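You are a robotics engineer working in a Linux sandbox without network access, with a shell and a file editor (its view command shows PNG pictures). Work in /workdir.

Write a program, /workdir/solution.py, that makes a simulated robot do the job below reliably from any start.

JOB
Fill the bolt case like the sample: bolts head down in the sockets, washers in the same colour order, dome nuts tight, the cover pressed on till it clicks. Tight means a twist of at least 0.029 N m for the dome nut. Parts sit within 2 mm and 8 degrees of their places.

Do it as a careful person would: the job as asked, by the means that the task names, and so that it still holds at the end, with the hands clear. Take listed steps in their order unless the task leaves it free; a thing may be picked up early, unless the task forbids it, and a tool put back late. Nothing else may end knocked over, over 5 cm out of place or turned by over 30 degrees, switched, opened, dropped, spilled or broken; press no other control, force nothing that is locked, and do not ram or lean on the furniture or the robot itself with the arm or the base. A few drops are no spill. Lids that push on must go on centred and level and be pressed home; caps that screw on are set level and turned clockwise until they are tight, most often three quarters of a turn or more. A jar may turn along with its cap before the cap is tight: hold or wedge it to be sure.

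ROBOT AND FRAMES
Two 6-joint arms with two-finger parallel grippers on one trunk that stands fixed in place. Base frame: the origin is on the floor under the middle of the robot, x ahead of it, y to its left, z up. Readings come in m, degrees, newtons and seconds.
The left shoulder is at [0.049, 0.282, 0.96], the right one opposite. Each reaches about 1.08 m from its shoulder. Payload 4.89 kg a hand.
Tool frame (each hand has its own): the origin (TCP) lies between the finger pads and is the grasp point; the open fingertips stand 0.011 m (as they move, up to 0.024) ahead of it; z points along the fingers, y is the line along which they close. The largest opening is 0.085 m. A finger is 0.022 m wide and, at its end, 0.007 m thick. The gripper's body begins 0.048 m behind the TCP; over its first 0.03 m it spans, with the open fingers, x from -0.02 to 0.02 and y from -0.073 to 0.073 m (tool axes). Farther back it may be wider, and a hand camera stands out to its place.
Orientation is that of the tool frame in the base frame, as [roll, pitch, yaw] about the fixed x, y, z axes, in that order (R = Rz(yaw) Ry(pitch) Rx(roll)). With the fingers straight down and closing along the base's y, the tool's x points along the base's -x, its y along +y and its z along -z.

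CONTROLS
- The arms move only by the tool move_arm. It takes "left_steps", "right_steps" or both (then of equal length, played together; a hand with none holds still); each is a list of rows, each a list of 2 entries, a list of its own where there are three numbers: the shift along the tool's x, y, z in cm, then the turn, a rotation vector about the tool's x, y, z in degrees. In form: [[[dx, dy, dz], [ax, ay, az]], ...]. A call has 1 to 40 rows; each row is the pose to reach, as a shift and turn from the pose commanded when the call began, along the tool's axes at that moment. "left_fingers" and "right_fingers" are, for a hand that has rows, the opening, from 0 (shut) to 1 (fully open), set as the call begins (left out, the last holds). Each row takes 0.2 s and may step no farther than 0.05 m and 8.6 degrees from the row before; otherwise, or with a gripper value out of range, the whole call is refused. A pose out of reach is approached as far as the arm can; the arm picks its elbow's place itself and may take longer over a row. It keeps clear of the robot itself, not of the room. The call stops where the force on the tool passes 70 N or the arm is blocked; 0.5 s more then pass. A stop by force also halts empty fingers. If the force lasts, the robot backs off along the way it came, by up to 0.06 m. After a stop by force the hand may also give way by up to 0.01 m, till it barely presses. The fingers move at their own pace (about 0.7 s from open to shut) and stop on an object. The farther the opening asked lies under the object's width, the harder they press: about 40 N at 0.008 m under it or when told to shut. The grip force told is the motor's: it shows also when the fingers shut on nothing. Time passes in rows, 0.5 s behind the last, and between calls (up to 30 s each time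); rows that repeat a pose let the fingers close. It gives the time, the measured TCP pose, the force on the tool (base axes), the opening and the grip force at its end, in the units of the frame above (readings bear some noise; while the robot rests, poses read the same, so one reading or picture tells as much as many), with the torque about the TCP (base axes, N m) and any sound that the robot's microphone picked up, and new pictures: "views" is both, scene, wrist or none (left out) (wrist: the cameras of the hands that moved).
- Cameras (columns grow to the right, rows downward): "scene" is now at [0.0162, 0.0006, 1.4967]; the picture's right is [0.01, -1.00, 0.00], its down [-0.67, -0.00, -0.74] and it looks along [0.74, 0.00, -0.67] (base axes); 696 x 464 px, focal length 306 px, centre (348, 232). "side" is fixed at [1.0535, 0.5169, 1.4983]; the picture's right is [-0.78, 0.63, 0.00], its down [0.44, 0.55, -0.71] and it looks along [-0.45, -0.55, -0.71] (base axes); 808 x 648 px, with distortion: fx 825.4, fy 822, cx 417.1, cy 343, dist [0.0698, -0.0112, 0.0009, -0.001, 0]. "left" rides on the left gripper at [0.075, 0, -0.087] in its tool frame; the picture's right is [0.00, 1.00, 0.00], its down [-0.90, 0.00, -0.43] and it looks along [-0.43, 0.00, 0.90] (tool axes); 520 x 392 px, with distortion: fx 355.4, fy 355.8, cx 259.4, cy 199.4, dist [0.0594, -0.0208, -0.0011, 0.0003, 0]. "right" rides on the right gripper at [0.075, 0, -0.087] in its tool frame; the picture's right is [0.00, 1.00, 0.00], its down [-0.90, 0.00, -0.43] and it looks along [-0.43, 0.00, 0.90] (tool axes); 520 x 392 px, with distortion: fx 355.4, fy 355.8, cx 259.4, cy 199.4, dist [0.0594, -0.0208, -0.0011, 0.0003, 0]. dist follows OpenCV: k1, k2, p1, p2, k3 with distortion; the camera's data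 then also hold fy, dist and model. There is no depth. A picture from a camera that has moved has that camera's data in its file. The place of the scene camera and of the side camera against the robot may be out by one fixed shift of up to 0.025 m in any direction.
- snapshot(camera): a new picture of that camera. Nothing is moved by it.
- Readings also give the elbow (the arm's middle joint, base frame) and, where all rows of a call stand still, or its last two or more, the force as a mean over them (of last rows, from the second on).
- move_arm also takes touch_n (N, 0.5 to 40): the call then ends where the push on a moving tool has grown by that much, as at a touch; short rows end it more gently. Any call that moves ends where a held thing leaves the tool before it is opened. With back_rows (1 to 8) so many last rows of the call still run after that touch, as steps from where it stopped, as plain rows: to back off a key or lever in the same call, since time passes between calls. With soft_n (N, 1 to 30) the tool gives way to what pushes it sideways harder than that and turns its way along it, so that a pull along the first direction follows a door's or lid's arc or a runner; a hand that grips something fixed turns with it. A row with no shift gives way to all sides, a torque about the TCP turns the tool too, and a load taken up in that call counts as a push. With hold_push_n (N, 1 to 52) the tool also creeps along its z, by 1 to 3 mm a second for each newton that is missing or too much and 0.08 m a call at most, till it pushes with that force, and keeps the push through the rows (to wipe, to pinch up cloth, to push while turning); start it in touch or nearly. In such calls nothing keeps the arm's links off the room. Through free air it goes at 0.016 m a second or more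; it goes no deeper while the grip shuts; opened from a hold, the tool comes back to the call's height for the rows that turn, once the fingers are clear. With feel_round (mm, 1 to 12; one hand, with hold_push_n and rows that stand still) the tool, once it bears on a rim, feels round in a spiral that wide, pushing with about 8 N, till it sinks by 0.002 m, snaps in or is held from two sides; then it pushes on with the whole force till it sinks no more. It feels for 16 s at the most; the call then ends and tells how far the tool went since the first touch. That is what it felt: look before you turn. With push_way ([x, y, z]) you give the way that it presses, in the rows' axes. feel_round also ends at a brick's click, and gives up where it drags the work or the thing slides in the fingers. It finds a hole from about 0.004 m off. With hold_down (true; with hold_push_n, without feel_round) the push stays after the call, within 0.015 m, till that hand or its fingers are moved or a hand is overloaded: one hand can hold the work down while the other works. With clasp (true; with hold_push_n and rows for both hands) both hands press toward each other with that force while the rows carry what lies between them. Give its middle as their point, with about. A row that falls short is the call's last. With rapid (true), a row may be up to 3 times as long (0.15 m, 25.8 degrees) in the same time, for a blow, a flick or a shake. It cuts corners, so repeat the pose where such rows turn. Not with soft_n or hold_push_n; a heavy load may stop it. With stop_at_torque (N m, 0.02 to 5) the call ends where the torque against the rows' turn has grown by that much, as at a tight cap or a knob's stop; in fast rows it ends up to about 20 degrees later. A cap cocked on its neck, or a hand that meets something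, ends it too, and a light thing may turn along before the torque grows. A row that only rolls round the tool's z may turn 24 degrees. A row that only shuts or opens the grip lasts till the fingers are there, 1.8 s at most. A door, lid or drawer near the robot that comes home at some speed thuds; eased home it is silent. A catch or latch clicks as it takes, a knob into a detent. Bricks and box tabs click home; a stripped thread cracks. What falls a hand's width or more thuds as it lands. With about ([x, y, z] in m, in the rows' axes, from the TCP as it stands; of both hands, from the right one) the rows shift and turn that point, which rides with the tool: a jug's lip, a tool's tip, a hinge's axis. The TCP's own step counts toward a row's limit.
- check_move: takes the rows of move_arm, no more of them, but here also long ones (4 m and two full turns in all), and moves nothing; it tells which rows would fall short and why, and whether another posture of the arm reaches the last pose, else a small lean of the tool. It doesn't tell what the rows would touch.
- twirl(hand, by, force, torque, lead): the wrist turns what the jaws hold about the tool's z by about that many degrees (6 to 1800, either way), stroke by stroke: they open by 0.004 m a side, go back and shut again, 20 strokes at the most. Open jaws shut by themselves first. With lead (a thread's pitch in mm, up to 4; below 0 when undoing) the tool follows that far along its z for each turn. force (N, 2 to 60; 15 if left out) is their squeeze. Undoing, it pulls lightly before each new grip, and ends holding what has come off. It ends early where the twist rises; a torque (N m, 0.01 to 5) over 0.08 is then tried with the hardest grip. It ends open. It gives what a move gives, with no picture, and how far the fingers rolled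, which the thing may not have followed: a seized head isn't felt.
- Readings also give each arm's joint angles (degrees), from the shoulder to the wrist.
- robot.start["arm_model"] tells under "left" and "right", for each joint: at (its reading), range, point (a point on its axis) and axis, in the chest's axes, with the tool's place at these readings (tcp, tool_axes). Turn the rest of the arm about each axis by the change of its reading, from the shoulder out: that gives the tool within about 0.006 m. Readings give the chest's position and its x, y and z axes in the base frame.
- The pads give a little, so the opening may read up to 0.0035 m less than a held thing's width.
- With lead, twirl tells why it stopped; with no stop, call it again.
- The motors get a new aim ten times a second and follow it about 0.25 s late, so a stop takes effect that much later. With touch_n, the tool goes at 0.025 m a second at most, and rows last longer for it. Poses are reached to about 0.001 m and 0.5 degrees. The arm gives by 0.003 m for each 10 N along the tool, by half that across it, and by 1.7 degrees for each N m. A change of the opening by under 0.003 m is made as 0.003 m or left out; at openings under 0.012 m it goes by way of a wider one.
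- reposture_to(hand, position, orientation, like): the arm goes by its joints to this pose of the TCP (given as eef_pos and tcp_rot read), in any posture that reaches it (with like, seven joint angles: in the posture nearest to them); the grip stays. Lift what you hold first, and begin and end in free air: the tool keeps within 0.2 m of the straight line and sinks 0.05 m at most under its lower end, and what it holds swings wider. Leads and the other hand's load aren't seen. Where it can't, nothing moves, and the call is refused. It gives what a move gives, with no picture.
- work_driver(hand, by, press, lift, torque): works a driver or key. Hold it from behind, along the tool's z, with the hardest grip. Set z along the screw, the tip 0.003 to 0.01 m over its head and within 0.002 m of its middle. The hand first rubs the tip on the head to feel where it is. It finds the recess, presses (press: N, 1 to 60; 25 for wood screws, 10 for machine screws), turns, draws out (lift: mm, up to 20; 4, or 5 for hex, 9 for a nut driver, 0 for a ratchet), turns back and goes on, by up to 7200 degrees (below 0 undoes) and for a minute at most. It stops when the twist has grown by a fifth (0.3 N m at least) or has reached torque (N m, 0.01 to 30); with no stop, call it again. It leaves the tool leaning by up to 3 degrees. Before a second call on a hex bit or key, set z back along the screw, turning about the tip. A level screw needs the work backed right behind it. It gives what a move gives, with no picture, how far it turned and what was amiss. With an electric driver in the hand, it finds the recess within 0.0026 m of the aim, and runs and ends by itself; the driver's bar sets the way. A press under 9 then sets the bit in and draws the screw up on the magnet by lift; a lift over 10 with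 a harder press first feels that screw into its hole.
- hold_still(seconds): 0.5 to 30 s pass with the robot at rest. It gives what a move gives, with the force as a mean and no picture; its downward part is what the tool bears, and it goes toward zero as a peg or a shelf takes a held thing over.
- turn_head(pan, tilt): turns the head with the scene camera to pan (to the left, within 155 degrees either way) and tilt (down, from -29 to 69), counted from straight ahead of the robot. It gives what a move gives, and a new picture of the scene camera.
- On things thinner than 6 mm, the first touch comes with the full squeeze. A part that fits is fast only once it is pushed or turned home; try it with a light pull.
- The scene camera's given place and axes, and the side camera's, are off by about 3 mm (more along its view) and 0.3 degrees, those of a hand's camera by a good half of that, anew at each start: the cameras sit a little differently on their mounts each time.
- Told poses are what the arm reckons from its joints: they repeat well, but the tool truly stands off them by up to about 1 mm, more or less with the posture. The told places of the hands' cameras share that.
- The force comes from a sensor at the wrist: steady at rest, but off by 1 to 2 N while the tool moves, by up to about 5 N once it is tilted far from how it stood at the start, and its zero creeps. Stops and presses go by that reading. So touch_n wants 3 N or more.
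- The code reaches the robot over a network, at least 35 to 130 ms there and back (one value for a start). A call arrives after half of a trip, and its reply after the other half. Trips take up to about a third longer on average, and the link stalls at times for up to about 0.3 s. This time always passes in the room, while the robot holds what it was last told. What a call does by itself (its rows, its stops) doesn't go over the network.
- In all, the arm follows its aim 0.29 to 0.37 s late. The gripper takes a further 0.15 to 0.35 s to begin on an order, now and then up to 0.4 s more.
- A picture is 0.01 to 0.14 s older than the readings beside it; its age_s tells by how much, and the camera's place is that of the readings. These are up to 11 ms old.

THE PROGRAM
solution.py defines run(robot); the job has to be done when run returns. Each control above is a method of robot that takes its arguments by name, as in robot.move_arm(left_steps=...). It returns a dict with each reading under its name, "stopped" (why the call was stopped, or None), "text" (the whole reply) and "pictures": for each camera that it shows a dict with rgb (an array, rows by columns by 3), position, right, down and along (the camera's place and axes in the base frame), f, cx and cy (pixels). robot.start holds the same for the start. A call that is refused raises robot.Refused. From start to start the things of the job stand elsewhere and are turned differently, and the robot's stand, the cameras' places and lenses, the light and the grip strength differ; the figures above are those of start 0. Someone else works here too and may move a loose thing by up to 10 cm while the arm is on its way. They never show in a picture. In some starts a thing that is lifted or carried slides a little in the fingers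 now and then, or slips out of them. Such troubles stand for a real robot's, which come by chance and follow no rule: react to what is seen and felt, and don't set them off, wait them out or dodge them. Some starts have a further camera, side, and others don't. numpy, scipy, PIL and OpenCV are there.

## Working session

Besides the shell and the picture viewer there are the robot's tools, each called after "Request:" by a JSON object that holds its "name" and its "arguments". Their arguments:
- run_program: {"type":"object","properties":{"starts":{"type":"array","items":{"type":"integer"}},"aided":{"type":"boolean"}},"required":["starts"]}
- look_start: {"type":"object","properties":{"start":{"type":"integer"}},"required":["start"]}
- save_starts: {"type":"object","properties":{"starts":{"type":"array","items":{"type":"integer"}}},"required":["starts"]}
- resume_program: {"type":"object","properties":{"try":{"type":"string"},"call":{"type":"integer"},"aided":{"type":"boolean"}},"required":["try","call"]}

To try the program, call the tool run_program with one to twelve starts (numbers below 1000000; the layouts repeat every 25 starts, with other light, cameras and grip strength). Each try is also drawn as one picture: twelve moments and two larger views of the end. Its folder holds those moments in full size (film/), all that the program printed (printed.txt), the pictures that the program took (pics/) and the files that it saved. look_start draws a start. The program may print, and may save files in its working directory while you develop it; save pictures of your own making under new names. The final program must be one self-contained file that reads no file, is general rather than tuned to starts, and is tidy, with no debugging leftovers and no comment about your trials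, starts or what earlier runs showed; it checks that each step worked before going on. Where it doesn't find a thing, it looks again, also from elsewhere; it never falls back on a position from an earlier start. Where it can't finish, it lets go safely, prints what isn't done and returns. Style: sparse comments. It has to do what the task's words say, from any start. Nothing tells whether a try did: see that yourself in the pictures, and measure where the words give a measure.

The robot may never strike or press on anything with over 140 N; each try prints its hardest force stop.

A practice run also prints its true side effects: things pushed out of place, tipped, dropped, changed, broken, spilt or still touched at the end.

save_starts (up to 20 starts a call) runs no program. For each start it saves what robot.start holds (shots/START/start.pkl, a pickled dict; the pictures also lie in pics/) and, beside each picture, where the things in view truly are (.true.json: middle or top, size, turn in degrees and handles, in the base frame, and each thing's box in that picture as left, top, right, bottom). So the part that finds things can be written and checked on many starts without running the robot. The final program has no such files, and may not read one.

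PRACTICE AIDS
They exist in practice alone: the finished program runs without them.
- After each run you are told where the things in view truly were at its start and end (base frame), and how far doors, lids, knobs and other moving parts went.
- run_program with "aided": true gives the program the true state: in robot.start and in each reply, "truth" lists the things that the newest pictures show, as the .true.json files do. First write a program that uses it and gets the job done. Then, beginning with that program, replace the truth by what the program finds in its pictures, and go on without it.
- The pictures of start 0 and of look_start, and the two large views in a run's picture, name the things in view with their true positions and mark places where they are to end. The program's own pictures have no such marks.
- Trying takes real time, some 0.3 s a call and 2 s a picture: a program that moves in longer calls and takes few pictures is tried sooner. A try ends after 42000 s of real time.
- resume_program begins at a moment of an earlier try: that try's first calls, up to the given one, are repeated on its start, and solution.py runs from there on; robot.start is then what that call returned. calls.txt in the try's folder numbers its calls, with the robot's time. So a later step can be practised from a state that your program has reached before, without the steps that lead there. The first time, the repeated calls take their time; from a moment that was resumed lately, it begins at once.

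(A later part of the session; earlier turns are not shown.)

```bash
cd /workdir && ls && cat mk.sh && cat src/a_base.py
```

```text
__pycache__
ba0.py
ba1.py
corr0_left.pkl
corr0_right.pkl
dev.py
exp.py
exp1.py
exp_old.py
harness.py
lib0.py
mk.sh
mont.py
pics
runs
shots
solution.py
src
start0
summ.py
t1.py
t2.py
t3.py
t4.py
v
vis0.py
z0.py
z1.py
# dev build; "mk.sh final" builds the tidy file
if [ "$1" = final ]; then cat src/*.py | grep -v '# DEV$' | sed 's/  # FINAL$//' > solution.py
else (cat src/*.py | grep -v '# FINAL$'; cat exp.py harness.py) > solution.py; fi
python -m pyflakes solution.py 2>/dev/null; python -m py_compile solution.py
"""Fills the bolt case like the sample: bolts, washers, dome nuts, cover."""
import itertools
from dataclasses import dataclass, replace
from functools import partial

import cv2
import numpy as np
from scipy.spatial.transform import Rotation

MM = 0.001
UP = np.array([0.0, 0.0, 1.0])

# The robot
CAMERA_AT = np.array([0.075, 0.0, -0.087])
CAMERA_AXES = Rotation.from_euler("xyz", [-25.5, 0, 90], degrees=True).as_matrix()
FULL_OPENING = 0.085
TOOL_LENGTH, WRIST_SIDE, WRIST_AHEAD = 0.2423, 0.1337, 0.1
STRETCH_LIMIT = 0.809
GIVE_PER_NEWTON = 0.3 * MM


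class Trouble(Exception):
    """The job can't go on."""


class Mishap(Trouble):
    """A step went wrong, but may be tried again."""


def turn(axis, degrees):
    return Rotation.from_euler(axis, degrees, degrees=True).as_matrix()


def tool_axes(yaw, lean=0.0):
    """Fingers down; a positive lean points them away from the camera's side."""
    return turn("z", yaw) @ turn("y", -lean) @ np.diag([-1.0, 1.0, -1.0])


def wrap(angle, period):
    return (angle + period / 2) % period - period / 2


def rotvec(matrix):
    return Rotation.from_matrix(matrix).as_rotvec(degrees=True)


def rotmat(vector):
    return Rotation.from_rotvec(vector, degrees=True).as_matrix()


def yaw_of(axes):
    return np.degrees(np.arctan2(-axes[0, 1], axes[1, 1]))


def between(start, end, step):
    """Evenly spaced poses up to end; the yaw never passes behind the wrist."""
    (p0, a0), (p1, a1) = start, end
    yaw0, yaw1 = yaw_of(a0), yaw_of(a1)
    tilt = rotvec(turn("z", -yaw1) @ a1 @ a0.T @ turn("z", yaw0))
    angle = np.hypot(yaw1 - yaw0, np.linalg.norm(tilt))
    count = int(np.ceil(max(1, np.linalg.norm(p1 - p0) / step, angle / 7.5)))
    return [(p0 + (p1 - p0) * t, turn("z", yaw0 + (yaw1 - yaw0) * t) @ rotmat(tilt * t) @ turn("z", -yaw0) @ a0)
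            for t in np.arange(1, count + 1) / count]


def tip_depth(opening):
    """How far the fingertips stand ahead of the TCP."""
    return np.sqrt(0.0575**2 - (opening / 2 - 0.0055) ** 2) - 0.0329


def rectangle(x0, x1, y0, y1, z):
    return np.array([[x0, y0, z], [x1, y0, z], [x1, y1, z], [x0, y1, z]])


def finger_sections(opening):
    """Cross-sections of each finger in the tool frame, from the tip back to the gripper's body."""
    tip, gap = tip_depth(opening), opening / 2
    sections = [(0, 11, gap, gap + 7.5 * MM), (15, 11, gap, gap + 13 * MM), (37, 14, gap, gap + 21 * MM),
                (50, 20, gap, gap + 33 * MM), (88, 20, 0, 0.07)]
    return [[rectangle(-x * MM, x * MM, sign * y0, sign * y1, tip - h * MM) for h, x, y0, y1 in sections]
            for sign in (-1, 1)]


class View:
    """A hand camera's picture, with the means to map between it and the room."""

    def __init__(self, picture, tcp, opening, mount):
        u, _, vt = np.linalg.svd(np.array([picture["right"], picture["down"], picture["along"]]).T)
        self.told_axes = u @ vt
        self.tool = self.told_axes @ CAMERA_AXES.T
        self.tcp, self.opening = np.array(tcp), opening
        self.rgb = np.asarray(picture["rgb"])
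        self.focal = np.array([picture["f"], picture.get("fy", picture["f"])])
        self.centre = np.array([picture["cx"], picture["cy"]])
        self.dist = np.array(picture.get("dist", np.zeros(5)), float)
        self.set_mount(mount)

    def set_mount(self, mount):
        self.mount = mount
        self.at = self.tcp + self.tool @ (CAMERA_AT + mount[:3])
        self.axes = self.told_axes @ Rotation.from_rotvec(mount[3:6]).as_matrix()

    def project(self, points):
        q = (points - self.at) @ self.axes
        depth = np.maximum(q[..., 2], MM)
        x, y = q[..., 0] / depth, q[..., 1] / depth
        k1, k2, p1, p2, k3 = self.dist
        r = np.minimum(x * x + y * y, 1.5)
        gain = 1 + r * (k1 + r * (k2 + r * k3))
        u = x * gain + 2 * p1 * x * y + p2 * (r + 2 * x * x)
        v = y * gain + p1 * (r + 2 * y * y) + 2 * p2 * x * y
        return np.stack([u, v], -1) * self.focal + self.centre

    def cast(self, points, z):
        """Where the lines of sight through the points meet the level z."""
        ray = points - self.at
        return self.at[:2] + ray[..., :2] * ((z - self.at[2]) / ray[..., 2:])

    def clear_of_fingers(self, margin):
        hidden = np.zeros(self.rgb.shape[:2], np.uint8)
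        for sections in finger_sections(self.opening):
            for pair in zip(sections[:3], sections[1:4]):
                uv = self.project(self.tcp + np.vstack(pair) @ self.tool.T)
                cv2.fillConvexPoly(hidden, cv2.convexHull(np.round(uv).astype(np.int32)), 1)
        return 1 - cv2.dilate(hidden, np.ones((2 * margin + 1,) * 2, np.uint8))

    def sample(self, points, margin=3):
        """The colours at a grid of points, and which of them the picture shows."""
        uv = self.project(points).astype(np.float32)
        rgb = cv2.remap(self.rgb, uv, None, cv2.INTER_CUBIC, borderMode=cv2.BORDER_REPLICATE)
        return rgb, cv2.remap(self.clear_of_fingers(margin), uv, None, cv2.INTER_NEAREST) > 0


class Arm:
    def __init__(self, robot, side):
        self.robot, self.side = robot, side
        self.sign = 1 if side == "left" else -1
        start = robot.start
        self.base = np.array(start["chest position"]) + start["arm_model"][side]["point"][0]
        self.mount, self.wood, self.table, self.sounds = np.zeros(6), None, None, []
        self.read(start)
        self.aim, self.aim_axes = self.tcp, self.axes

    def read(self, reply):
        self.reply = reply
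        self.tcp = np.array(reply[self.side + "_eef_pos"], float)
        self.axes = turn("xyz", reply[self.side + "_tcp_rot"])
        self.opening = reply[self.side + "_opening"]
        self.stopped = reply.get("stopped")
        self.sounds += [str(reply["heard"])] if reply.get("heard") else []
        self.force = np.array(reply[self.side + "_wrist_force"], float)  # DEV

    def posture(self, tcp, axes):
        """The distance from shoulder to wrist, and the arm's heading, for a pose."""
        wrist = tcp - TOOL_LENGTH * axes[:, 2] - self.base
        heading = np.arctan2(wrist[1], wrist[0]) + self.sign * np.arcsin(WRIST_SIDE / np.hypot(*wrist[:2]))
        side = np.array([-np.sin(heading), np.cos(heading), 0.0])
        ahead = np.cross(axes[:, 2], side)
        wrist = wrist - WRIST_AHEAD * ahead / np.linalg.norm(ahead)
        return np.linalg.norm(wrist - side * (wrist @ side)), np.degrees(heading)

    def reaches(self, tcp, axes):
        return self.posture(tcp, axes)[0] <= STRETCH_LIMIT

    def follow(self, poses, opening=None, **options):
        """Plays the poses as rows and keeps track of the commanded pose."""
        rows = [[(self.aim_axes.T @ (p - self.aim) * 100).tolist(), rotvec(self.aim_axes.T @ axes).tolist()]
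                for p, axes in poses]
        options[self.side + "_steps"] = rows
        if opening is not None:
            options[self.side + "_fingers"] = float(np.clip(opening / FULL_OPENING, 0, 1))
        self.read(self.robot.move_arm(**options))
        aim, axes = poses[-1]
        miss, twist = self.tcp - aim, rotvec(self.axes @ axes.T)
        arrived = not self.stopped and np.linalg.norm(miss) < 2 * MM and np.linalg.norm(twist) < 1
        share = 0.3 if arrived else 1.0
        self.aim, self.aim_axes = aim + share * miss, rotmat(share * twist) @ axes

    def move(self, tcp, axes=None, opening=None, step=0.03, rest=0, **options):
        end = (np.array(tcp, float), self.aim_axes if axes is None else axes)
        self.follow(between((self.aim, self.aim_axes), end, step) + [end] * rest, opening, **options)

    def set_fingers(self, opening, **options):
        self.move(self.aim, opening=opening, rest=4, **options)

    def settle(self, tcp, axes):
        """The joints stick a little: comes down to the pose anew till the fingertips are truly there."""
        for _ in range(4):
            self.move(tcp, axes, step=0.012, rest=1)
            if np.linalg.norm((self.tcp - tcp + 0.02 * (self.axes - axes)[:, 2])[:2]) < 0.35 * MM:
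                return
            self.move(tcp + UP * 6 * MM, axes)
        self.move(tcp, axes, rest=1)

    def touch_down(self, depth):
        """Sinks slowly; tells whether something was met."""
        self.move(self.aim - UP * depth, step=max(1 * MM, depth / 38), touch_n=3.5)
        return bool(self.stopped)

    def press(self, poses, force):
        """Bears straight down through the poses, then eases off."""
        for rows, newtons in ((poses, force), (None, 3)):
            down = (self.aim_axes.T @ -UP).tolist()
            self.follow(rows or [(self.aim, self.aim_axes)] * 3, hold_push_n=newtons, push_way=down)
            dbg("   press", newtons, self.tcp * 1000, self.force, self.reply[self.side + "_moment"], self.stopped)  # DEV
            self.aim = self.tcp - UP * newtons * GIVE_PER_NEWTON

    def within_reach(self, tcp, axes):
        """The pose, leaned outward about the fingertips as far as is needed to reach it."""
        tips = tcp + axes[:, 2] * 0.02
        across = np.cross(tips - self.base, UP)
        for lean in range(0, 40, 2):
            leaned = rotmat(lean * across / np.linalg.norm(across)) @ axes
            if self.reaches(tips - leaned[:, 2] * 0.02, leaned):
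                return tips - leaned[:, 2] * 0.02, leaned
        raise Trouble(f"the {self.side} arm can't reach {np.round(tcp, 2)}")

    def travel(self, tcp, axes, height, opening=None, **options):
        """Up to the height, across, and down to the pose."""
        start, end = (self.aim, self.aim_axes), (np.array(tcp, float), axes)
        corners = [self.within_reach(p + UP * max(height - p[2], 0), a) for p, a in (start, end)]
        poses = []
        for a, b in itertools.pairwise([start, *corners, end]):
            if np.linalg.norm(a[0] - b[0]) > MM or np.linalg.norm(rotvec(a[1] @ b[1].T)) > 0.5:
                poses += between(a, b, 0.035) + [b]
        poses += [end]
        while True:
            near = itertools.takewhile(lambda p: np.linalg.norm(rotvec(p[1] @ self.aim_axes.T)) < 160, poses[:40])
            count = len(list(near))
            if count == len(poses):
                self.follow(poses, opening, **options)
            else:
                self.follow(poses[:count], opening)
            poses = poses[count:]
            if self.stopped:
                raise Mishap(f"the {self.side} arm {self.stopped}")
            if not poses:
                return

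    def on_table(self, at):
        return np.array([at[0], at[1], self.table])

    def view(self):
        return View(self.reply["pictures"][self.side], self.tcp, self.opening, self.mount)
```

```bash
cd /workdir && cat src/b_vision.py src/c_survey.py
```

```text
# The things; heights are over the table
SOCKET_YS = 38 * MM * np.array([-1.5, -0.5, 0.5, 1.5])
COLLAR_TOP = 17 * MM
HEAD_HEIGHT, BOLT_HEIGHT, WASHER_HEIGHT, NUT_HEX = 4 * MM, 16 * MM, 6 * MM, 7.4 * MM
BOLT_TIP, NUT_HEIGHT, NUT_CORNERS, THREAD_PITCH = BOLT_HEIGHT - HEAD_HEIGHT, 12 * MM, 11.55 * MM, 1 * MM
COVER_HALF, COVER_HEIGHT, COVER_SEAT = np.array([25 * MM, 84 * MM]), 34 * MM, 7 * MM
SAMPLE_BEHIND, SAMPLE_WASHERS = 95 * MM, 50 * MM


def ring(radius, z, count=24):
    """A level polygon; a hexagon's flats face x."""
    angles = (np.arange(count) + 0.5) * 2 * np.pi / count
    return np.stack([radius * np.cos(angles), radius * np.sin(angles), np.full(count, z)], -1)


def hexagon(flats, z):
    return ring(flats / np.sqrt(3), z, 6)


def hex_faces(flats, z0, z1):
    low, high = hexagon(flats, z0), hexagon(flats, z1)
    return [np.array([low[k - 1], low[k], high[k], high[k - 1]]) for k in range(6)]


def shank(z0, z1):
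    return [np.vstack([ring(3 * MM, z0), ring(3 * MM, z1 - 0.8 * MM), ring(2.2 * MM, z1)]), ring(2.2 * MM, z1)]


def dome(radius, z):
    return np.vstack([ring(radius * np.cos(a), z + radius * np.sin(a)) for a in np.linspace(0, 1.5, 7)])


def cover_rim(z0, z1, width=2.2 * MM):
    (x, y), w = COVER_HALF, width
    bars = [(-x, w - x, -y, y), (x - w, x, -y, y), (-x, x, -y, w - y), (-x, x, y - w, y)]
    return [np.vstack([rectangle(*bar, z0), rectangle(*bar, z1)]) for bar in bars]


@dataclass
class Shape:
    """Convex patches, each of one unknown colour: walls, drawn far to near, then tops in their order."""
    walls: list
    tops: list
    level: float


BOLT = Shape(hex_faces(10 * MM, 0, HEAD_HEIGHT),
             [hexagon(10 * MM, HEAD_HEIGHT)] + shank(HEAD_HEIGHT, BOLT_HEIGHT), 6 * MM)
NUT = Shape(hex_faces(10 * MM, 0, NUT_HEX), [hexagon(10 * MM, NUT_HEX), dome(4.6 * MM, NUT_HEX)], NUT_HEX)
WASHER = Shape([np.vstack([ring(10 * MM, 0, 48), ring(10 * MM, WASHER_HEIGHT - 0.6 * MM, 48)])],
               [ring(9.7 * MM, WASHER_HEIGHT, 48), ring(3.25 * MM, WASHER_HEIGHT)], WASHER_HEIGHT)
SOCKET = Shape([], [hexagon(flats * MM, 0) @ turn("z", 30) for flats in (17.2, 11.1)], 0.0)
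COVER = Shape(cover_rim(0, 2.5 * MM), [], 1.5 * MM)
SHANK = Shape([], shank(HEAD_HEIGHT, BOLT_HEIGHT), 14 * MM)
BOLT_IN_SOCKET = Shape([], SOCKET.tops + [hexagon(10 * MM, 0) @ turn("z", 30)] + shank(0, BOLT_TIP), 4 * MM)
WASHER_ON_BOLT = Shape(WASHER.walls, WASHER.tops[:1] + shank(WASHER_HEIGHT, BOLT_TIP), WASHER_HEIGHT)


def blur(image, sigma):
    return cv2.GaussianBlur(image, (0, 0), sigma)


def high_pass(image, seen, sigma):
    weight = seen.astype(np.float32)
    return (image - blur(image * weight, sigma) / (blur(weight, sigma) + 1e-3)) * weight


def erode(mask, radius):
    return cv2.erode(mask.astype(np.uint8), np.ones((2 * int(radius) + 1,) * 2, np.uint8)) > 0


def colour_features(rgb):
    """Blueness, greenness and a damped brightness: light and shade count for little."""
    rgb = rgb.astype(np.float32)
    red, green, blue = np.moveaxis(rgb, -1, 0)
    total = red + green + blue + 40
    return np.stack([(blue - red) / total, (green - red) / total, 0.25 * np.log(total)], -1)


def level_grid(centre, half, res, z):
    nx, ny = (np.ceil(np.broadcast_to(half, 2) / res)).astype(int)
    xs, ys = centre[0] + res * np.arange(-nx, nx + 1), centre[1] + res * np.arange(-ny, ny + 1)
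    return np.stack(np.broadcast_arrays(xs[:, None], ys[None, :], z), -1)


def fill(size, corners):
    """The convex hull of (row, column) points, with soft edges."""
    fine = np.zeros((size[0] * 3, size[1] * 3), np.uint8)
    hull = cv2.convexHull(np.round((corners[:, ::-1] * 3 + 1) * 16).astype(np.int32))
    cv2.fillConvexPoly(fine, hull, 255, cv2.LINE_8, 4)
    return cv2.resize(fine, (size[1], size[0]), interpolation=cv2.INTER_AREA).astype(np.float32) / 255


def peak_offset(before, at, after):
    curve = before + after - 2 * at
    return float(np.clip(0.5 * (before - after) / curve, -1, 1)) if curve < 0 else 0.0


@dataclass
class Fit:
    at: np.ndarray
    yaw: float
    energy: float
    share: float


def patch_masks(view, shape, at, yaw, size, res):
    def placed(patch):
        return at + patch @ turn("z", yaw).T

    walls = sorted(map(placed, shape.walls), key=lambda p: -np.linalg.norm(p.mean(0) - view.at))
    masks = []
    for patch in walls + [placed(top) for top in shape.tops]:
        mask = fill(size, (view.cast(patch, at[2] + shape.level) - at[:2]) / res + np.array(size) // 2)
        masks = [m * (1 - mask) for m in masks] + [mask]
    return [m for m in masks if m.sum() > 4]


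def fit_shape(view, shape, at, span, yaws=(0.0,), res=0.2 * MM):
    """Where, within span of at, the shape's patches best explain the edges in the picture."""
    at = np.array(at, float)
    z = at[2] + shape.level
    pixel = np.linalg.norm(at - view.at) / view.focal[0]
    sharp, wide = max(0.75 * pixel / res, 0.6), max(2.5 * pixel / res, 2.0)
    points = np.vstack(shape.walls + shape.tops)
    outline = np.vstack([view.cast(at + points @ turn("z", yaw).T, z) for yaw in yaws]) - at[:2]
    half = np.ceil(np.abs(outline).max(0) / res + 2 * wide).astype(int)
    size, reach = tuple(2 * half + 1), int(np.ceil(span / res)) + 1
    rgb, seen = view.sample(level_grid(at, (half + reach - 0.5) * res, res, z))
    bands = [high_pass(feature, seen, wide) for feature in cv2.split(colour_features(rgb))]
    scores = []
    for yaw in yaws:
        masks = [blur(m, sharp) for m in patch_masks(view, shape, at, yaw, size, res)]
        basis = np.array([(m - blur(m, wide)).ravel() for m in masks])
        gram = basis @ basis.T
        basis = np.linalg.solve(np.linalg.cholesky(gram + np.eye(len(gram)) * 0.004 * gram.trace()), basis)
        scores.append(sum(cv2.matchTemplate(band, b.reshape(size).astype(np.float32), cv2.TM_CCORR) ** 2
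                          for b in basis for band in bands))
    scores = np.array(scores)
    inner = scores[:, 1:-1, 1:-1]
    k, i, j = np.array(np.unravel_index(inner.argmax(), inner.shape)) + [0, 1, 1]
    shift = np.array([i + peak_offset(*scores[k, i - 1:i + 2, j]), j + peak_offset(*scores[k, i, j - 1:j + 2])])
    yaw = float(yaws[k])
    if 0 < k < len(yaws) - 1:
        yaw += peak_offset(*inner[k - 1:k + 2].max((1, 2))) * (yaws[1] - yaws[0])
    support = blur(sum(patch_masks(view, shape, at, yaw, size, res)), wide) > 0.08
    total = sum((band[i:i + size[0], j:j + size[1]][support] ** 2).sum() for band in bands)
    energy = float(scores[k, i, j])
    return Fit(at + np.append((shift - reach) * res, 0), yaw, energy * res**2 / pixel, energy / (total + 1e-9))


def locate(view, shape, at, span, hexagonal=False, yaw=0.0):
    """A coarse fit, then a fine one."""
    fit = fit_shape(view, shape, at, span, np.arange(0.0, 60, 10) if hexagonal else (yaw,), 0.4 * MM)
    yaws = fit.yaw + np.arange(-10.0, 11, 5) if hexagonal else (yaw,)
    return fit_shape(view, shape, fit.at, 1.0 * MM, yaws)


def table_height(views, centre):
    """The level at which two pictures agree best."""
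    levels, agreement = np.arange(0.6, 0.93, 3 * MM), []
    for z in levels:
        samples = [view.sample(level_grid(centre, (0.14, 0.2), 2 * MM, z), 12) for view in views]
        both = samples[0][1] & samples[1][1]
        a, b = (high_pass(colour_features(rgb)[..., 0], both, 3) for rgb, _ in samples)
        agreement.append((a * b).sum() / np.sqrt((a * a).sum() * (b * b).sum() + 1e-9))
    return float(levels[np.argmax(agreement)])


def table_colour(view, tray):
    """The usual colour of the table top round the tray."""
    grid = level_grid(tray[:2] - [0.05, 0], (0.09, 0.22), 2 * MM, tray[2])
    rgb, seen = view.sample(grid, 12)
    beside = (np.abs(grid[..., :2] - tray[:2]) > [0.04, 0.115]).any(-1)
    return np.median(colour_features(rgb)[seen & beside][:, :2], axis=0)


def calibrate(views, centre, z, wood):
    """The camera's place on its mount, by making the table's grain agree between pictures."""
    state = np.append(views[0].mount, z)
    prior = np.diag(1 / np.array([2, 2, 2, 4, 4, 4, 0.1]) ** 2) / MM**2
    for res in np.array([2, 2, 1.2, 1.2, 0.7, 0.7, 0.45, 0.45]) * MM:
        grid = level_grid(centre, 0.085, res, state[6])
        grains, masks, moves = [], [], []
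        for view in views:
            rgb, seen = view.sample(grid, 12)
            features = colour_features(rgb)
            plain = np.linalg.norm(blur(features, 1)[..., :2] - wood, axis=-1) < 0.22
            mask = erode(seen, 2) & erode(plain, 3 * MM / res + 1)
            grain = high_pass(blur(features[..., 2], 1.2), mask, 4)
            grains.append(grain / np.sqrt(blur(grain**2, 8) + 1e-5))
            masks.append(erode(mask, 3))
        grains, masks = np.array(grains), np.array(masks)
        mean = (grains * masks).sum(0) / np.maximum(masks.sum(0), 1)
        slope = np.stack(np.gradient(mean, res), -1)
        used = masks.sum(0) >= 3
        points, slope, weight = grid[used], slope[used], masks[:, used].astype(float)
        for view in views:
            at, axes, columns = view.at, view.axes, []
            for nudge in np.eye(7) * 1e-5:
                view.set_mount(state[:6] + nudge[:6])
                rays = (points + UP * nudge[6] - view.at) @ view.axes @ axes.T
                view.set_mount(state[:6])
                columns.append(((view.cast(at + rays, state[6]) - points[:, :2]) * slope).sum(1) / 1e-5)
            moves.append(np.stack(columns, -1))
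        moves, error = np.array(moves), grains[:, used] - mean[used]
        moves -= (moves * weight[..., None]).sum(0) / weight.sum(0)[:, None]
        weight /= 1 + error**2
        weight *= len(views) / ((weight * (slope**2).sum(1)).sum() * (0.1 * MM) ** 2)
        moves, error, weight = moves.reshape(-1, 7), error.ravel(), weight.ravel()
        pull = prior @ (state - np.append(np.zeros(6), z)) + moves.T @ (weight * error)
        state = state - np.linalg.solve(prior + moves.T @ (moves * weight[:, None]), pull)
        for view in views:
            view.set_mount(state[:6])
    mismatch = np.average(error**2, weights=weight > 0)
    return state[:6], mismatch


@dataclass
class Block:
    """An upright box or, with no corners, a cylinder; at is the middle of its foot."""
    at: np.ndarray
    yaw: float
    half: np.ndarray
    height: float
    rounding: float = 0.0

    def distance(self, points):
        local = (points - self.at) @ turn("z", self.yaw)
        side = np.linalg.norm(np.maximum(np.abs(local[..., :2]) - self.half, 0), axis=-1) - self.rounding
        return np.hypot(np.maximum(side, 0), np.maximum(local[..., 2] - self.height, 0))

    def hides(self, view, points, margin):
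        x, y = self.half + self.rounding + margin
        corners = np.vstack([rectangle(-x, x, -y, y, 0), rectangle(-x, x, -y, y, self.height)])
        outline = view.cast(self.at + corners @ turn("z", self.yaw).T, points[0, 2])
        hull = cv2.convexHull((outline / MM).astype(np.float32))
        return np.array([cv2.pointPolygonTest(hull, tuple(p[:2] / MM), False) >= 0 for p in points])


def best_row(score, grid, yaws):
    """The place and yaw at which four spots, spaced like the sockets, score best together."""
    res = grid[1, 0, 0] - grid[0, 0, 0]
    best = (-np.inf, None, 0.0)
    for yaw in yaws:
        steps = [turn("z", yaw)[:2, 1] * y / res for y in SOCKET_YS]
        spots = np.array([cv2.warpAffine(score, np.float32([[1, 0, -dy], [0, 1, -dx]]), score.shape[::-1])
                          for dx, dy in steps])
        total = (spots.mean(0) + spots.min(0)) / 2
        if total.max() > best[0]:
            best = (total.max(), grid.reshape(-1, 3)[total.argmax()], float(yaw))
    return best


def annulus(inner, outer, size, res):
    radius = np.linalg.norm(level_grid((0, 0), size, res, 0.0), axis=-1)
    return ((radius >= inner) & (radius <= outer)).astype(np.float32)


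def find_tray(view, z):
    """The middle of the row of light collars on the dark tray, and its yaw."""
    res = 0.8 * MM
    grid = level_grid(view.at[:2] + [0.19, 0], (0.22, 0.3), res, z + COLLAR_TOP)
    rgb, seen = view.sample(grid)
    features = colour_features(rgb)
    collar = blur(annulus(5.8 * MM, 9 * MM, 10.5 * MM, res), 1)
    padded = np.pad(features[..., 2], len(collar) // 2, mode="edge")
    score = cv2.matchTemplate(padded, collar, cv2.TM_CCOEFF_NORMED)
    grey = np.linalg.norm(blur(features[..., :2], 6), axis=-1) < 0.2
    quality, at, yaw = best_row(blur(score * grey * erode(seen, 10), 1), grid, np.arange(-30, 30.1, 1))
    if quality < 0.3:
        return None
    return fit_tray(view, at - UP * COLLAR_TOP, yaw)


def fit_tray(view, at, yaw, span=3 * MM):
    """The tray's place and yaw from its four collars; their spacing gives the distance."""
    for _ in range(2):
        along = turn("z", yaw)[:, 1]
        fits = [locate(view, SOCKET, at + along * y + UP * COLLAR_TOP, span, yaw=yaw) for y in SOCKET_YS]
        if min(fit.share for fit in fits) < 0.4:
            return None
        spots = np.array([fit.at for fit in fits])
        along = SOCKET_YS @ spots / (SOCKET_YS @ SOCKET_YS)
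        at = view.at + (spots.mean(0) - view.at) / np.linalg.norm(along) - UP * COLLAR_TOP
        yaw = np.degrees(np.arctan2(-along[0], along[1]))
    return at, yaw


def hue(rgb):
    red, green, blue = np.asarray(rgb, float)
    return np.degrees(np.arctan2(np.sqrt(3) * (green - blue), 2 * red - green - blue))


def ring_colour(view, centre, radii):
    rgb, seen = view.sample(centre + np.array([ring(r, 0) for r in radii]))
    return rgb[seen].astype(float)


def washer_hue(view, at):
    colours = ring_colour(view, at + UP * WASHER_HEIGHT, (6.5 * MM, 8 * MM))
    return hue(np.median(colours, axis=0)) if len(colours) else np.nan


def read_sample(view, expected, yaw):
    """The sample's place and the hues of its washers, in the order of the sockets."""
    res = 0.6 * MM
    grid = level_grid(expected, (0.05, 0.13), res, expected[2] + SAMPLE_WASHERS)
    rgb, seen = view.sample(grid)
    chroma = blur(colour_features(rgb)[..., :2], 1)
    inside, outside = annulus(6.5 * MM, 9 * MM, 16 * MM, res), annulus(12 * MM, 15 * MM, 16 * MM, res)
    inside, outside = (cv2.filter2D(chroma, -1, kernel / kernel.sum()) for kernel in (inside, outside))
    score = (np.linalg.norm(inside - outside, axis=-1) - np.linalg.norm(outside, axis=-1) / 2) * erode(seen, 5)
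    quality, at, yaw = best_row(score, grid, yaw + np.arange(-6, 6.1, 2))
    hues = []
    for y in SOCKET_YS:
        colours = ring_colour(view, at + turn("z", yaw)[:, 1] * y, (7 * MM, 8 * MM, 9 * MM))
        if quality < 0.03 or len(colours) < 30:
            return None
        vivid = np.ptp(colours, axis=1)
        hues.append(hue(np.median(colours[vivid >= np.median(vivid)], axis=0)))
    return at - UP * SAMPLE_WASHERS, hues


def strangeness(view, grid, wood):
    """How far each place's colour is from the table's, and where the picture shows it."""
    rgb, seen = view.sample(grid, 10)
    return np.linalg.norm(colour_features(rgb)[..., :2] - wood, axis=-1), seen


def bare_share(view, at, radius, wood):
    """How much of a square on the table is seen to be bare."""
    odd, seen = strangeness(view, level_grid(at, radius, 1 * MM, at[2]), wood)
    return np.mean(seen & (odd < 0.2))


def disc(radius):
    return cv2.getStructuringElement(cv2.MORPH_ELLIPSE, (2 * int(radius) + 1,) * 2)


def find_cover(view, centre, half, z, wood, fixtures):
    """The rim of the clear cover: a thin line all round a rectangle."""
    res = 1.2 * MM
    grid = level_grid(centre, half, res, z + COVER.level)
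    odd, seen = strangeness(view, grid, wood)
    for block in fixtures:
        seen &= block.distance(grid) > 2 * MM
    line = cv2.morphologyEx(blur(odd, 0.6), cv2.MORPH_TOPHAT, disc(3))
    line = blur(np.minimum(line, 0.2) * erode(seen, 1), 0.8)
    x, y = COVER_HALF - 1.1 * MM
    sides = [np.linspace([s * x, -y], [s * x, y], 30) for s in (-1, 1)]
    sides += [np.linspace([-x, s * y], [x, s * y], 12) for s in (-1, 1)]
    pad = int(0.09 / res)
    padded, (rows, cols) = np.pad(line, pad), line.shape
    best = (0.0, None, 0.0)
    for yaw in np.arange(-90, 90, 1.5):
        means = [sum(padded[i:i + rows, j:j + cols] for i, j in pad + np.round(
            side @ turn("z", yaw)[:2, :2].T / res).astype(int)) / len(side) for side in sides]
        total = np.prod(means, axis=0) ** 0.25
        if total.max() > best[0]:
            best = (total.max(), grid.reshape(-1, 3)[total.argmax()] - UP * COVER.level, yaw)
    if best[0] < 0.05:
        return None
    return fit_cover(view, best[1], best[2])


def fit_cover(view, at, yaw):
    fit = fit_shape(view, COVER, at, 4 * MM, yaw + np.arange(-2, 2.1, 0.5), 0.45 * MM)
    return Part("cover", fit.at, fit.yaw, fit.share)


@dataclass(eq=False)
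class Part:
    kind: str
    at: np.ndarray
    yaw: float
    share: float
    hue: float = 0.0
    boltness: float = 0.0

    def block(self):
        if self.kind == "cover":
            return Block(self.at, self.yaw, COVER_HALF, COVER_HEIGHT)
        radius, height = (10 * MM, WASHER_HEIGHT) if self.kind == "washer" else (6 * MM, BOLT_HEIGHT)
        return Block(self.at, 0.0, np.zeros(2), height, radius)


SHAPES = {"bolt": BOLT, "nut": NUT, "washer": WASHER, "cover": COVER}
LEAST_SHARE = {"bolt": 0.48, "nut": 0.48, "washer": 0.4, "cover": 0.45}


def identify(view, at, span, kinds):
    """The kind of part that fits best near at."""
    fits = {kind: locate(view, SHAPES[kind], at, span, kind != "washer") for kind in kinds}
    kind = max(fits, key=lambda k: fits[k].share)
    fit = fits[kind]
    if kind == "washer":
        return Part(kind, fit.at, fit.yaw, fit.share, hue=washer_hue(view, fit.at))
    return Part(kind, fit.at, fit.yaw, fit.share, boltness=fits["bolt"].share - fits["nut"].share)


def find_parts(view, centre, half, z, wood, fixtures):
    """The bolts, nuts and washers that stand free on the table."""
    res = 1.0 * MM
    grid = level_grid(centre, np.add(half, 0.025), res, z + 6 * MM)
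    odd, seen = strangeness(view, grid, wood)
    odd = blur(odd * seen, 1)
    raised = odd - cv2.morphologyEx(odd, cv2.MORPH_OPEN, disc(14))
    blobs = blur(cv2.morphologyEx(cv2.morphologyEx(raised, cv2.MORPH_CLOSE, disc(4)), cv2.MORPH_OPEN, disc(2)), 3)
    around = annulus(15 * MM, 18 * MM, 18 * MM, res)
    bare = cv2.filter2D(((odd < 0.25) & seen).astype(np.float32), -1, around / around.sum())
    peaks = (blobs == cv2.dilate(blobs, disc(10))) & (blobs > 0.1) & (bare > 0.5) & erode(seen, 9)
    peaks &= (np.abs(grid[..., :2] - centre[:2]) <= half).all(-1)
    spots, parts = grid[peaks], []
    for block in fixtures:
        spots = spots[~block.hides(view, spots, 0.0)] if len(spots) else spots
    for spot in spots:
        colour = np.median(ring_colour(view, spot, (3 * MM, 4.5 * MM, 6 * MM)), axis=0)
        odd_hue = abs(wrap(hue(colour) - hue(wood_rgb(wood)), 360)) > 18
        kinds = ["washer"] if odd_hue and np.ptp(colour) > 0.45 * colour.max() else ["bolt", "nut"]
        part = identify(view, spot - UP * 6 * MM, 4 * MM, kinds)
        dbg("      blob", part)  # DEV
        if part.share > LEAST_SHARE[part.kind] and all(np.linalg.norm(part.at - other.at) > 8 * MM for other in parts):
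            parts.append(part)
    return parts


def wood_rgb(wood):
    return np.array([0.0, wood[1], wood[0]])
```

```bash
cd /workdir && cat src/d_plan.py src/e_job.py
```

```text
# By kind: the width between the pads, the opening before the grip, the fingertips' height over the part's foot
GRIPS = {"bolt": (6 * MM, 20 * MM, 5.5 * MM), "washer": (20 * MM, 30 * MM, 1.2 * MM),
         "nut": (10 * MM, 20 * MM, 1.5 * MM), "cover": (50 * MM, 66 * MM, 16 * MM)}
LOOK_RISE = 40 * MM
LEANS = (0, 5, 10, 15, 20)
STROKE = 120


def grip_pose(kind, at, yaw, lean):
    """The pose that holds an upright part whose foot is at; leaning, it sits nearer the lower corner."""
    width, _, height = GRIPS[kind]
    axes = tool_axes(yaw, lean)
    aside = 0.0 if kind == "cover" else np.clip(lean * 0.4, -5, 5) * MM
    sine = np.sin(np.radians(lean))
    edge = at + UP * (height + 11 * MM * abs(sine) - aside * sine)
    return edge - axes @ [aside, 0, tip_depth(width)], axes


def hand_points(opening):
    """Points on the outside of the fingers, the gripper's body and its camera, in the tool frame."""
    lumps = [pair for sections in finger_sections(opening) for pair in itertools.pairwise(sections)]
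    lumps.append([rectangle(0.045, 0.1, -0.03, 0.03, z) for z in (-0.068, -0.12)])
    lumps.append([rectangle(-0.038, 0.038, -0.038, 0.038, z) for z in (-0.062, -0.1)])
    points = []
    for low, high in lumps:
        for corners in np.linspace(low, high, 4):
            points += [np.linspace(corners[k - 1], corners[k], 4, endpoint=False) for k in range(4)]
    return np.vstack(points)


def clearance(pose, opening_points, blocks):
    points = pose[0] + opening_points @ pose[1].T
    near = [block for block in blocks if np.linalg.norm(block.at[:2] - pose[0][:2]) < 0.12 + block.half.max()]
    return min([block.distance(points).min() for block in near], default=1.0)


def pose_costs(arm, kind, at, yaws, lean, blocks, rise=LOOK_RISE):
    """For each yaw, how awkward it is to hold a part there; infinite where it can't be done."""
    points, costs = hand_points(GRIPS[kind][1]), []
    for yaw in yaws:
        tcp, axes = grip_pose(kind, at, yaw, lean)
        stretch, heading = arm.posture(tcp + UP * rise, axes)
        if stretch > STRETCH_LIMIT or abs(yaw - heading) > 135 or abs(yaw) > 170:
            costs.append(np.inf)
            continue
        room = min(clearance((tcp + UP * up, axes), points, blocks) for up in (0, rise / 2))
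        tight = max(0, 1 - room / (9 * MM))
        costs.append(np.inf if room < 1.5 * MM else abs(yaw - heading) / 15 + 30 * tight**2)
    return np.array(costs)


@dataclass
class Plan:
    cost: float
    arm: Arm
    lean: float
    pick_yaw: float
    place_yaw: float


def plan_carry(arm, part, goal, goal_yaw, blocks, screw=False):
    """The best way for an arm to take a part and set it down upright at the goal, turned to goal_yaw if given."""
    period = {"cover": 180, "nut": 60}.get(part.kind, 15)
    picks = wrap(part.yaw + 90, period) + np.arange(-180, 181, period)
    places = np.arange(-180.0, 181, 15) + (0 if goal_yaw is None else wrap(goal_yaw, 15))
    apart = places[None, :] - picks[:, None]
    pairing = np.abs(apart) / 60
    if goal_yaw is not None:
        pairing[np.abs(wrap(part.yaw + apart - goal_yaw, 180 if part.kind == "cover" else 60)) > 1] = np.inf
    best = Plan(np.inf, arm, 0, 0, 0)
    for lean in LEANS:
        costs = pose_costs(arm, part.kind, part.at, picks, lean, blocks)[:, None] + pairing + lean
        if costs.min() >= best.cost:
            continue
        costs = costs + pose_costs(arm, part.kind, goal, places, lean, blocks)
        if screw:
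            strokes, span = pose_costs(arm, part.kind, goal, places, lean, blocks, 4 * MM), STROKE // 15
            costs = costs + [strokes[j - span:j + 1].max() if j >= span else np.inf for j in range(len(places))]
        i, j = np.unravel_index(costs.argmin(), costs.shape)
        if costs[i, j] < best.cost:
            best = Plan(costs[i, j], arm, lean, picks[i], places[j])
    return best


TRAVEL_HEIGHT = 0.118
# Places to look at, from the tray; all but the first two of an arm are used only while something is missing
SURVEY = {"right": [(-0.12, -0.12), (-0.01, -0.17), (-0.12, 0.0), (0.07, -0.19), (-0.06, -0.26), (-0.17, -0.1)],
          "left": [(-0.12, 0.19), (-0.01, 0.22), (-0.12, 0.36), (-0.01, 0.38), (0.07, 0.22), (-0.17, 0.1)]}


class Bench:
    """Knows where things are, and moves the arms about to see them."""

    def __init__(self, robot):
        self.arms = [Arm(robot, "right"), Arm(robot, "left")]
        self.out = set(self.arms)
        self.parts = []

    def park(self, arm):
        if arm in self.out:
            home = arm.base + [0.48, 0, 0.1]
            arm.travel(home, tool_axes(0), min(home[2], arm.aim[2] + 0.12))
            self.out.discard(arm)

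    def call(self, arm):
        for other in self.arms:
            if other is not arm:
                self.park(other)
        self.out.add(arm)

    def go(self, arm, tcp, axes, opening=None, look=False):
        self.call(arm)
        arm.travel(tcp, axes, self.tray[2] + TRAVEL_HEIGHT, opening, views="wrist" if look else "none")
        return arm.view() if look else None

    def look_at(self, arm, target, distance, yaw=0.0, lean=0.0):
        """A picture with the open hand pointing at the target, leaned outward as far as its reach needs."""
        across = np.cross(target - arm.base, UP)
        for outward in range(0, 46, 3):
            axes = rotmat(outward * across / np.linalg.norm(across)) @ tool_axes(yaw, lean)
            tcp = target - axes[:, 2] * distance
            tcp[2] = max(tcp[2], self.tray[2] + 0.095)
            if arm.reaches(tcp, axes):
                return self.go(arm, tcp, axes, FULL_OPENING, look=True)
        raise Mishap(f"the {arm.side} arm can't get a view of {np.round(target, 2)}")

    def nearest_arm(self, at):
        return min(self.arms, key=lambda arm: np.linalg.norm(arm.base - at))

    def from_tray(self, x, y):
        return self.tray + turn("z", self.tray_yaw) @ [x, y, 0]

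    def fixtures(self):
        return [Block(self.tray, self.tray_yaw, np.array([34, 110]) * MM, 8 * MM),
                Block(self.tray, self.tray_yaw, np.array([26, 85]) * MM, 13 * MM),
                Block(self.sample, self.tray_yaw, np.array([28, 90]) * MM, 68 * MM)]

    def blocks(self, but=None):
        return self.fixtures() + [part.block() for part in self.parts if part is not but]

    def find_case(self):
        for arm, ys in zip(self.arms * 2, [(-0.07, 0.04), (0.2, 0.09), (-0.25, -0.16), (0.0, 0.1)]):
            self.call(arm)
            views = []
            for y in ys:
                arm.travel(arm.base * [0, 0, 1] + [0.68, y, 0.11], tool_axes(0, 10), 0.0, FULL_OPENING,
                           views="wrist")
                views.append(arm.view())
            z = table_height(views, (0.82, np.mean(ys)))
            for view in views:
                if found := find_tray(view, z):
                    self.tray, self.tray_yaw = found
                    self.sample = self.from_tray(SAMPLE_BEHIND, 0)
                    for each in self.arms:
                        each.table = self.tray[2]
                    return
        raise Trouble("the tray was not found")

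    def read_colours(self):
        """The hues of the sample's washers, socket by socket."""
        arms = sorted(self.arms, key=lambda arm: np.linalg.norm(arm.base - self.tray))
        for distance, arm in itertools.product((0.17, 0.13, 0.22), arms):
            view = self.look_at(arm, self.from_tray(0.04, 0), distance)
            if found := read_sample(view, self.sample, self.tray_yaw):
                gaps = [abs(wrap(a - b, 360)) for a, b in itertools.combinations(found[1], 2)]
                if min(gaps) > 15:
                    self.sample, self.hues = found
                    return
        raise Trouble("the sample's colours could not be read")

    def note(self, seen):
        """Takes a sighting into the list of loose parts; bolt or nut is told from all views together."""
        for part in self.parts:
            near = np.linalg.norm(part.at[:2] - seen.at[:2]) < 9 * MM
            if part.kind == seen.kind == "cover" or (near and "cover" not in (part.kind, seen.kind)):
                part.at, part.yaw, part.share, part.hue, part.kind = seen.at, seen.yaw, seen.share, seen.hue, seen.kind
                part.boltness += seen.boltness
                if part.kind in ("bolt", "nut"):
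                    part.kind = "bolt" if part.boltness > 0 else "nut"
                return
        self.parts.append(seen)

    def observe(self, arm, view, centre, half, cover=True):
        """Brings the list of loose parts up to date from a picture."""
        if cover and (seen := find_cover(view, centre, half, arm.table, arm.wood, self.fixtures())):
            dbg("      cover", seen)  # DEV
            if seen.share > LEAST_SHARE["cover"]:
                self.note(seen)
        for seen in find_parts(view, centre, half, arm.table, arm.wood, self.fixtures()):
            self.note(seen)
        covers = [part.block() for part in self.parts if part.kind == "cover"]
        self.parts = [part for part in self.parts if part.kind == "cover" or not (
            any(block.distance(part.at) < 3 * MM for block in covers)
            or bare_share(view, part.at + UP * 5 * MM, 7 * MM, arm.wood) > 0.97)]

    def scan(self, arm, target):
        view = self.look_at(arm, target, 0.2, lean=6)
        if arm.wood is None:
            arm.wood = table_colour(view, self.tray)
        self.observe(arm, view, np.array([self.tray[0], target[1]]), (0.22, 0.25))

    def search(self, enough):
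        """Looks over the table from one place after another till enough is found."""
        for arm in self.arms:
            for x, y in SURVEY[arm.side]:
                if enough():
                    return
                self.scan(arm, self.from_tray(x, y))

    def free_spots(self, near, room):
        """Places on the table with room round them, the nearest first."""
        spots = level_grid(self.from_tray(-0.02, 0.05), (0.11, 0.28), 10 * MM, self.tray[2]).reshape(-1, 3)
        gaps = np.min([block.distance(spots) for block in self.blocks()], axis=0)
        return spots[np.argsort(np.linalg.norm(spots - near, axis=1) + 50 * np.maximum(room - gaps, 0))]

    def feel_top(self, arm, top, half_width, above, below):
        """The height at which the shut fingers meet a top expected here, or None."""
        heading = arm.posture(top, tool_axes(0))[1]
        for lean in LEANS:
            axes = tool_axes(heading, lean)
            tip = np.array([0, 3.5 * MM, tip_depth(0)])
            rise = min(half_width, 11 * MM) * np.tan(np.radians(lean))
            tcp = top + UP * (rise + above) - axes @ tip
            if arm.reaches(tcp + UP * 0.02, axes):
                break
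        if np.linalg.norm(arm.aim[:2] - tcp[:2]) > 0.03 or arm not in self.out:
            self.go(arm, tcp + UP * 0.01, axes, 0)
        else:
            arm.travel(tcp + UP * 0.01, axes, tcp[2] + 0.015, 0)
        arm.move(tcp, rest=1)
        met = arm.touch_down(above + below)
        return (arm.tcp + arm.axes @ tip)[2] - rise if met else None

    def calibrate(self, arm):
        """Feels the table's height, and finds how the hand's camera sits from pictures all round."""
        for x, y in ((-0.08, 0.15), (-0.1, 0.22), (-0.03, 0.2)):
            near = self.from_tray(x, arm.sign * y)
            spot = self.free_spots(near, 0.035)[0]
            heading = arm.posture(spot, tool_axes(0))[1]
            views = [self.look_at(arm, spot, distance, heading + yaw, lean) for yaw, lean, distance in
                     [(-110, 0, 0.1), (-55, 0, 0.1), (0, 18, 0.11), (55, 0, 0.1), (110, 0, 0.1), (0, 0, 0.17),
                      (0, 0, 0.1)]]
            self.observe(arm, views[-1], spot, (0.09, 0.09), cover=False)
            spot = self.free_spots(spot, 0.03)[0]
            if bare_share(views[-1], spot, 16 * MM, arm.wood) < 0.95:
                continue
            height = self.feel_top(arm, spot, 1.0, 6 * MM, 8 * MM)
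            if height is None:
                continue
            arm.table = height
            mount, mismatch = calibrate(views, spot, arm.table, arm.wood)
            dbg(arm.side, "table", arm.table, "mount", mount * 1000, mismatch)  # DEV
            if mismatch < 0.25:
                arm.mount = mount
                return
        raise Trouble(f"the {arm.side} hand's camera could not be calibrated")

    def survey(self):
        self.find_case()
        self.read_colours()
        dbg("tray", self.tray, self.tray_yaw, self.sample, np.array(self.hues))  # DEV
        for arm in self.arms:
            for x, y in SURVEY[arm.side][:2]:
                self.scan(arm, self.from_tray(x, y))
            self.calibrate(arm)
        self.search(lambda: len(self.parts) >= 3 * len(SOCKET_YS) + 1)
        arm = self.nearest_arm(self.tray)
        if found := fit_tray(self.look_at(arm, self.tray, 0.1), self.tray, self.tray_yaw, 6 * MM):
            self.tray[:2], self.tray_yaw = found[0][:2], found[1]
        dbg("tray", self.tray, self.tray_yaw, *self.parts, sep="\n")  # DEV
```

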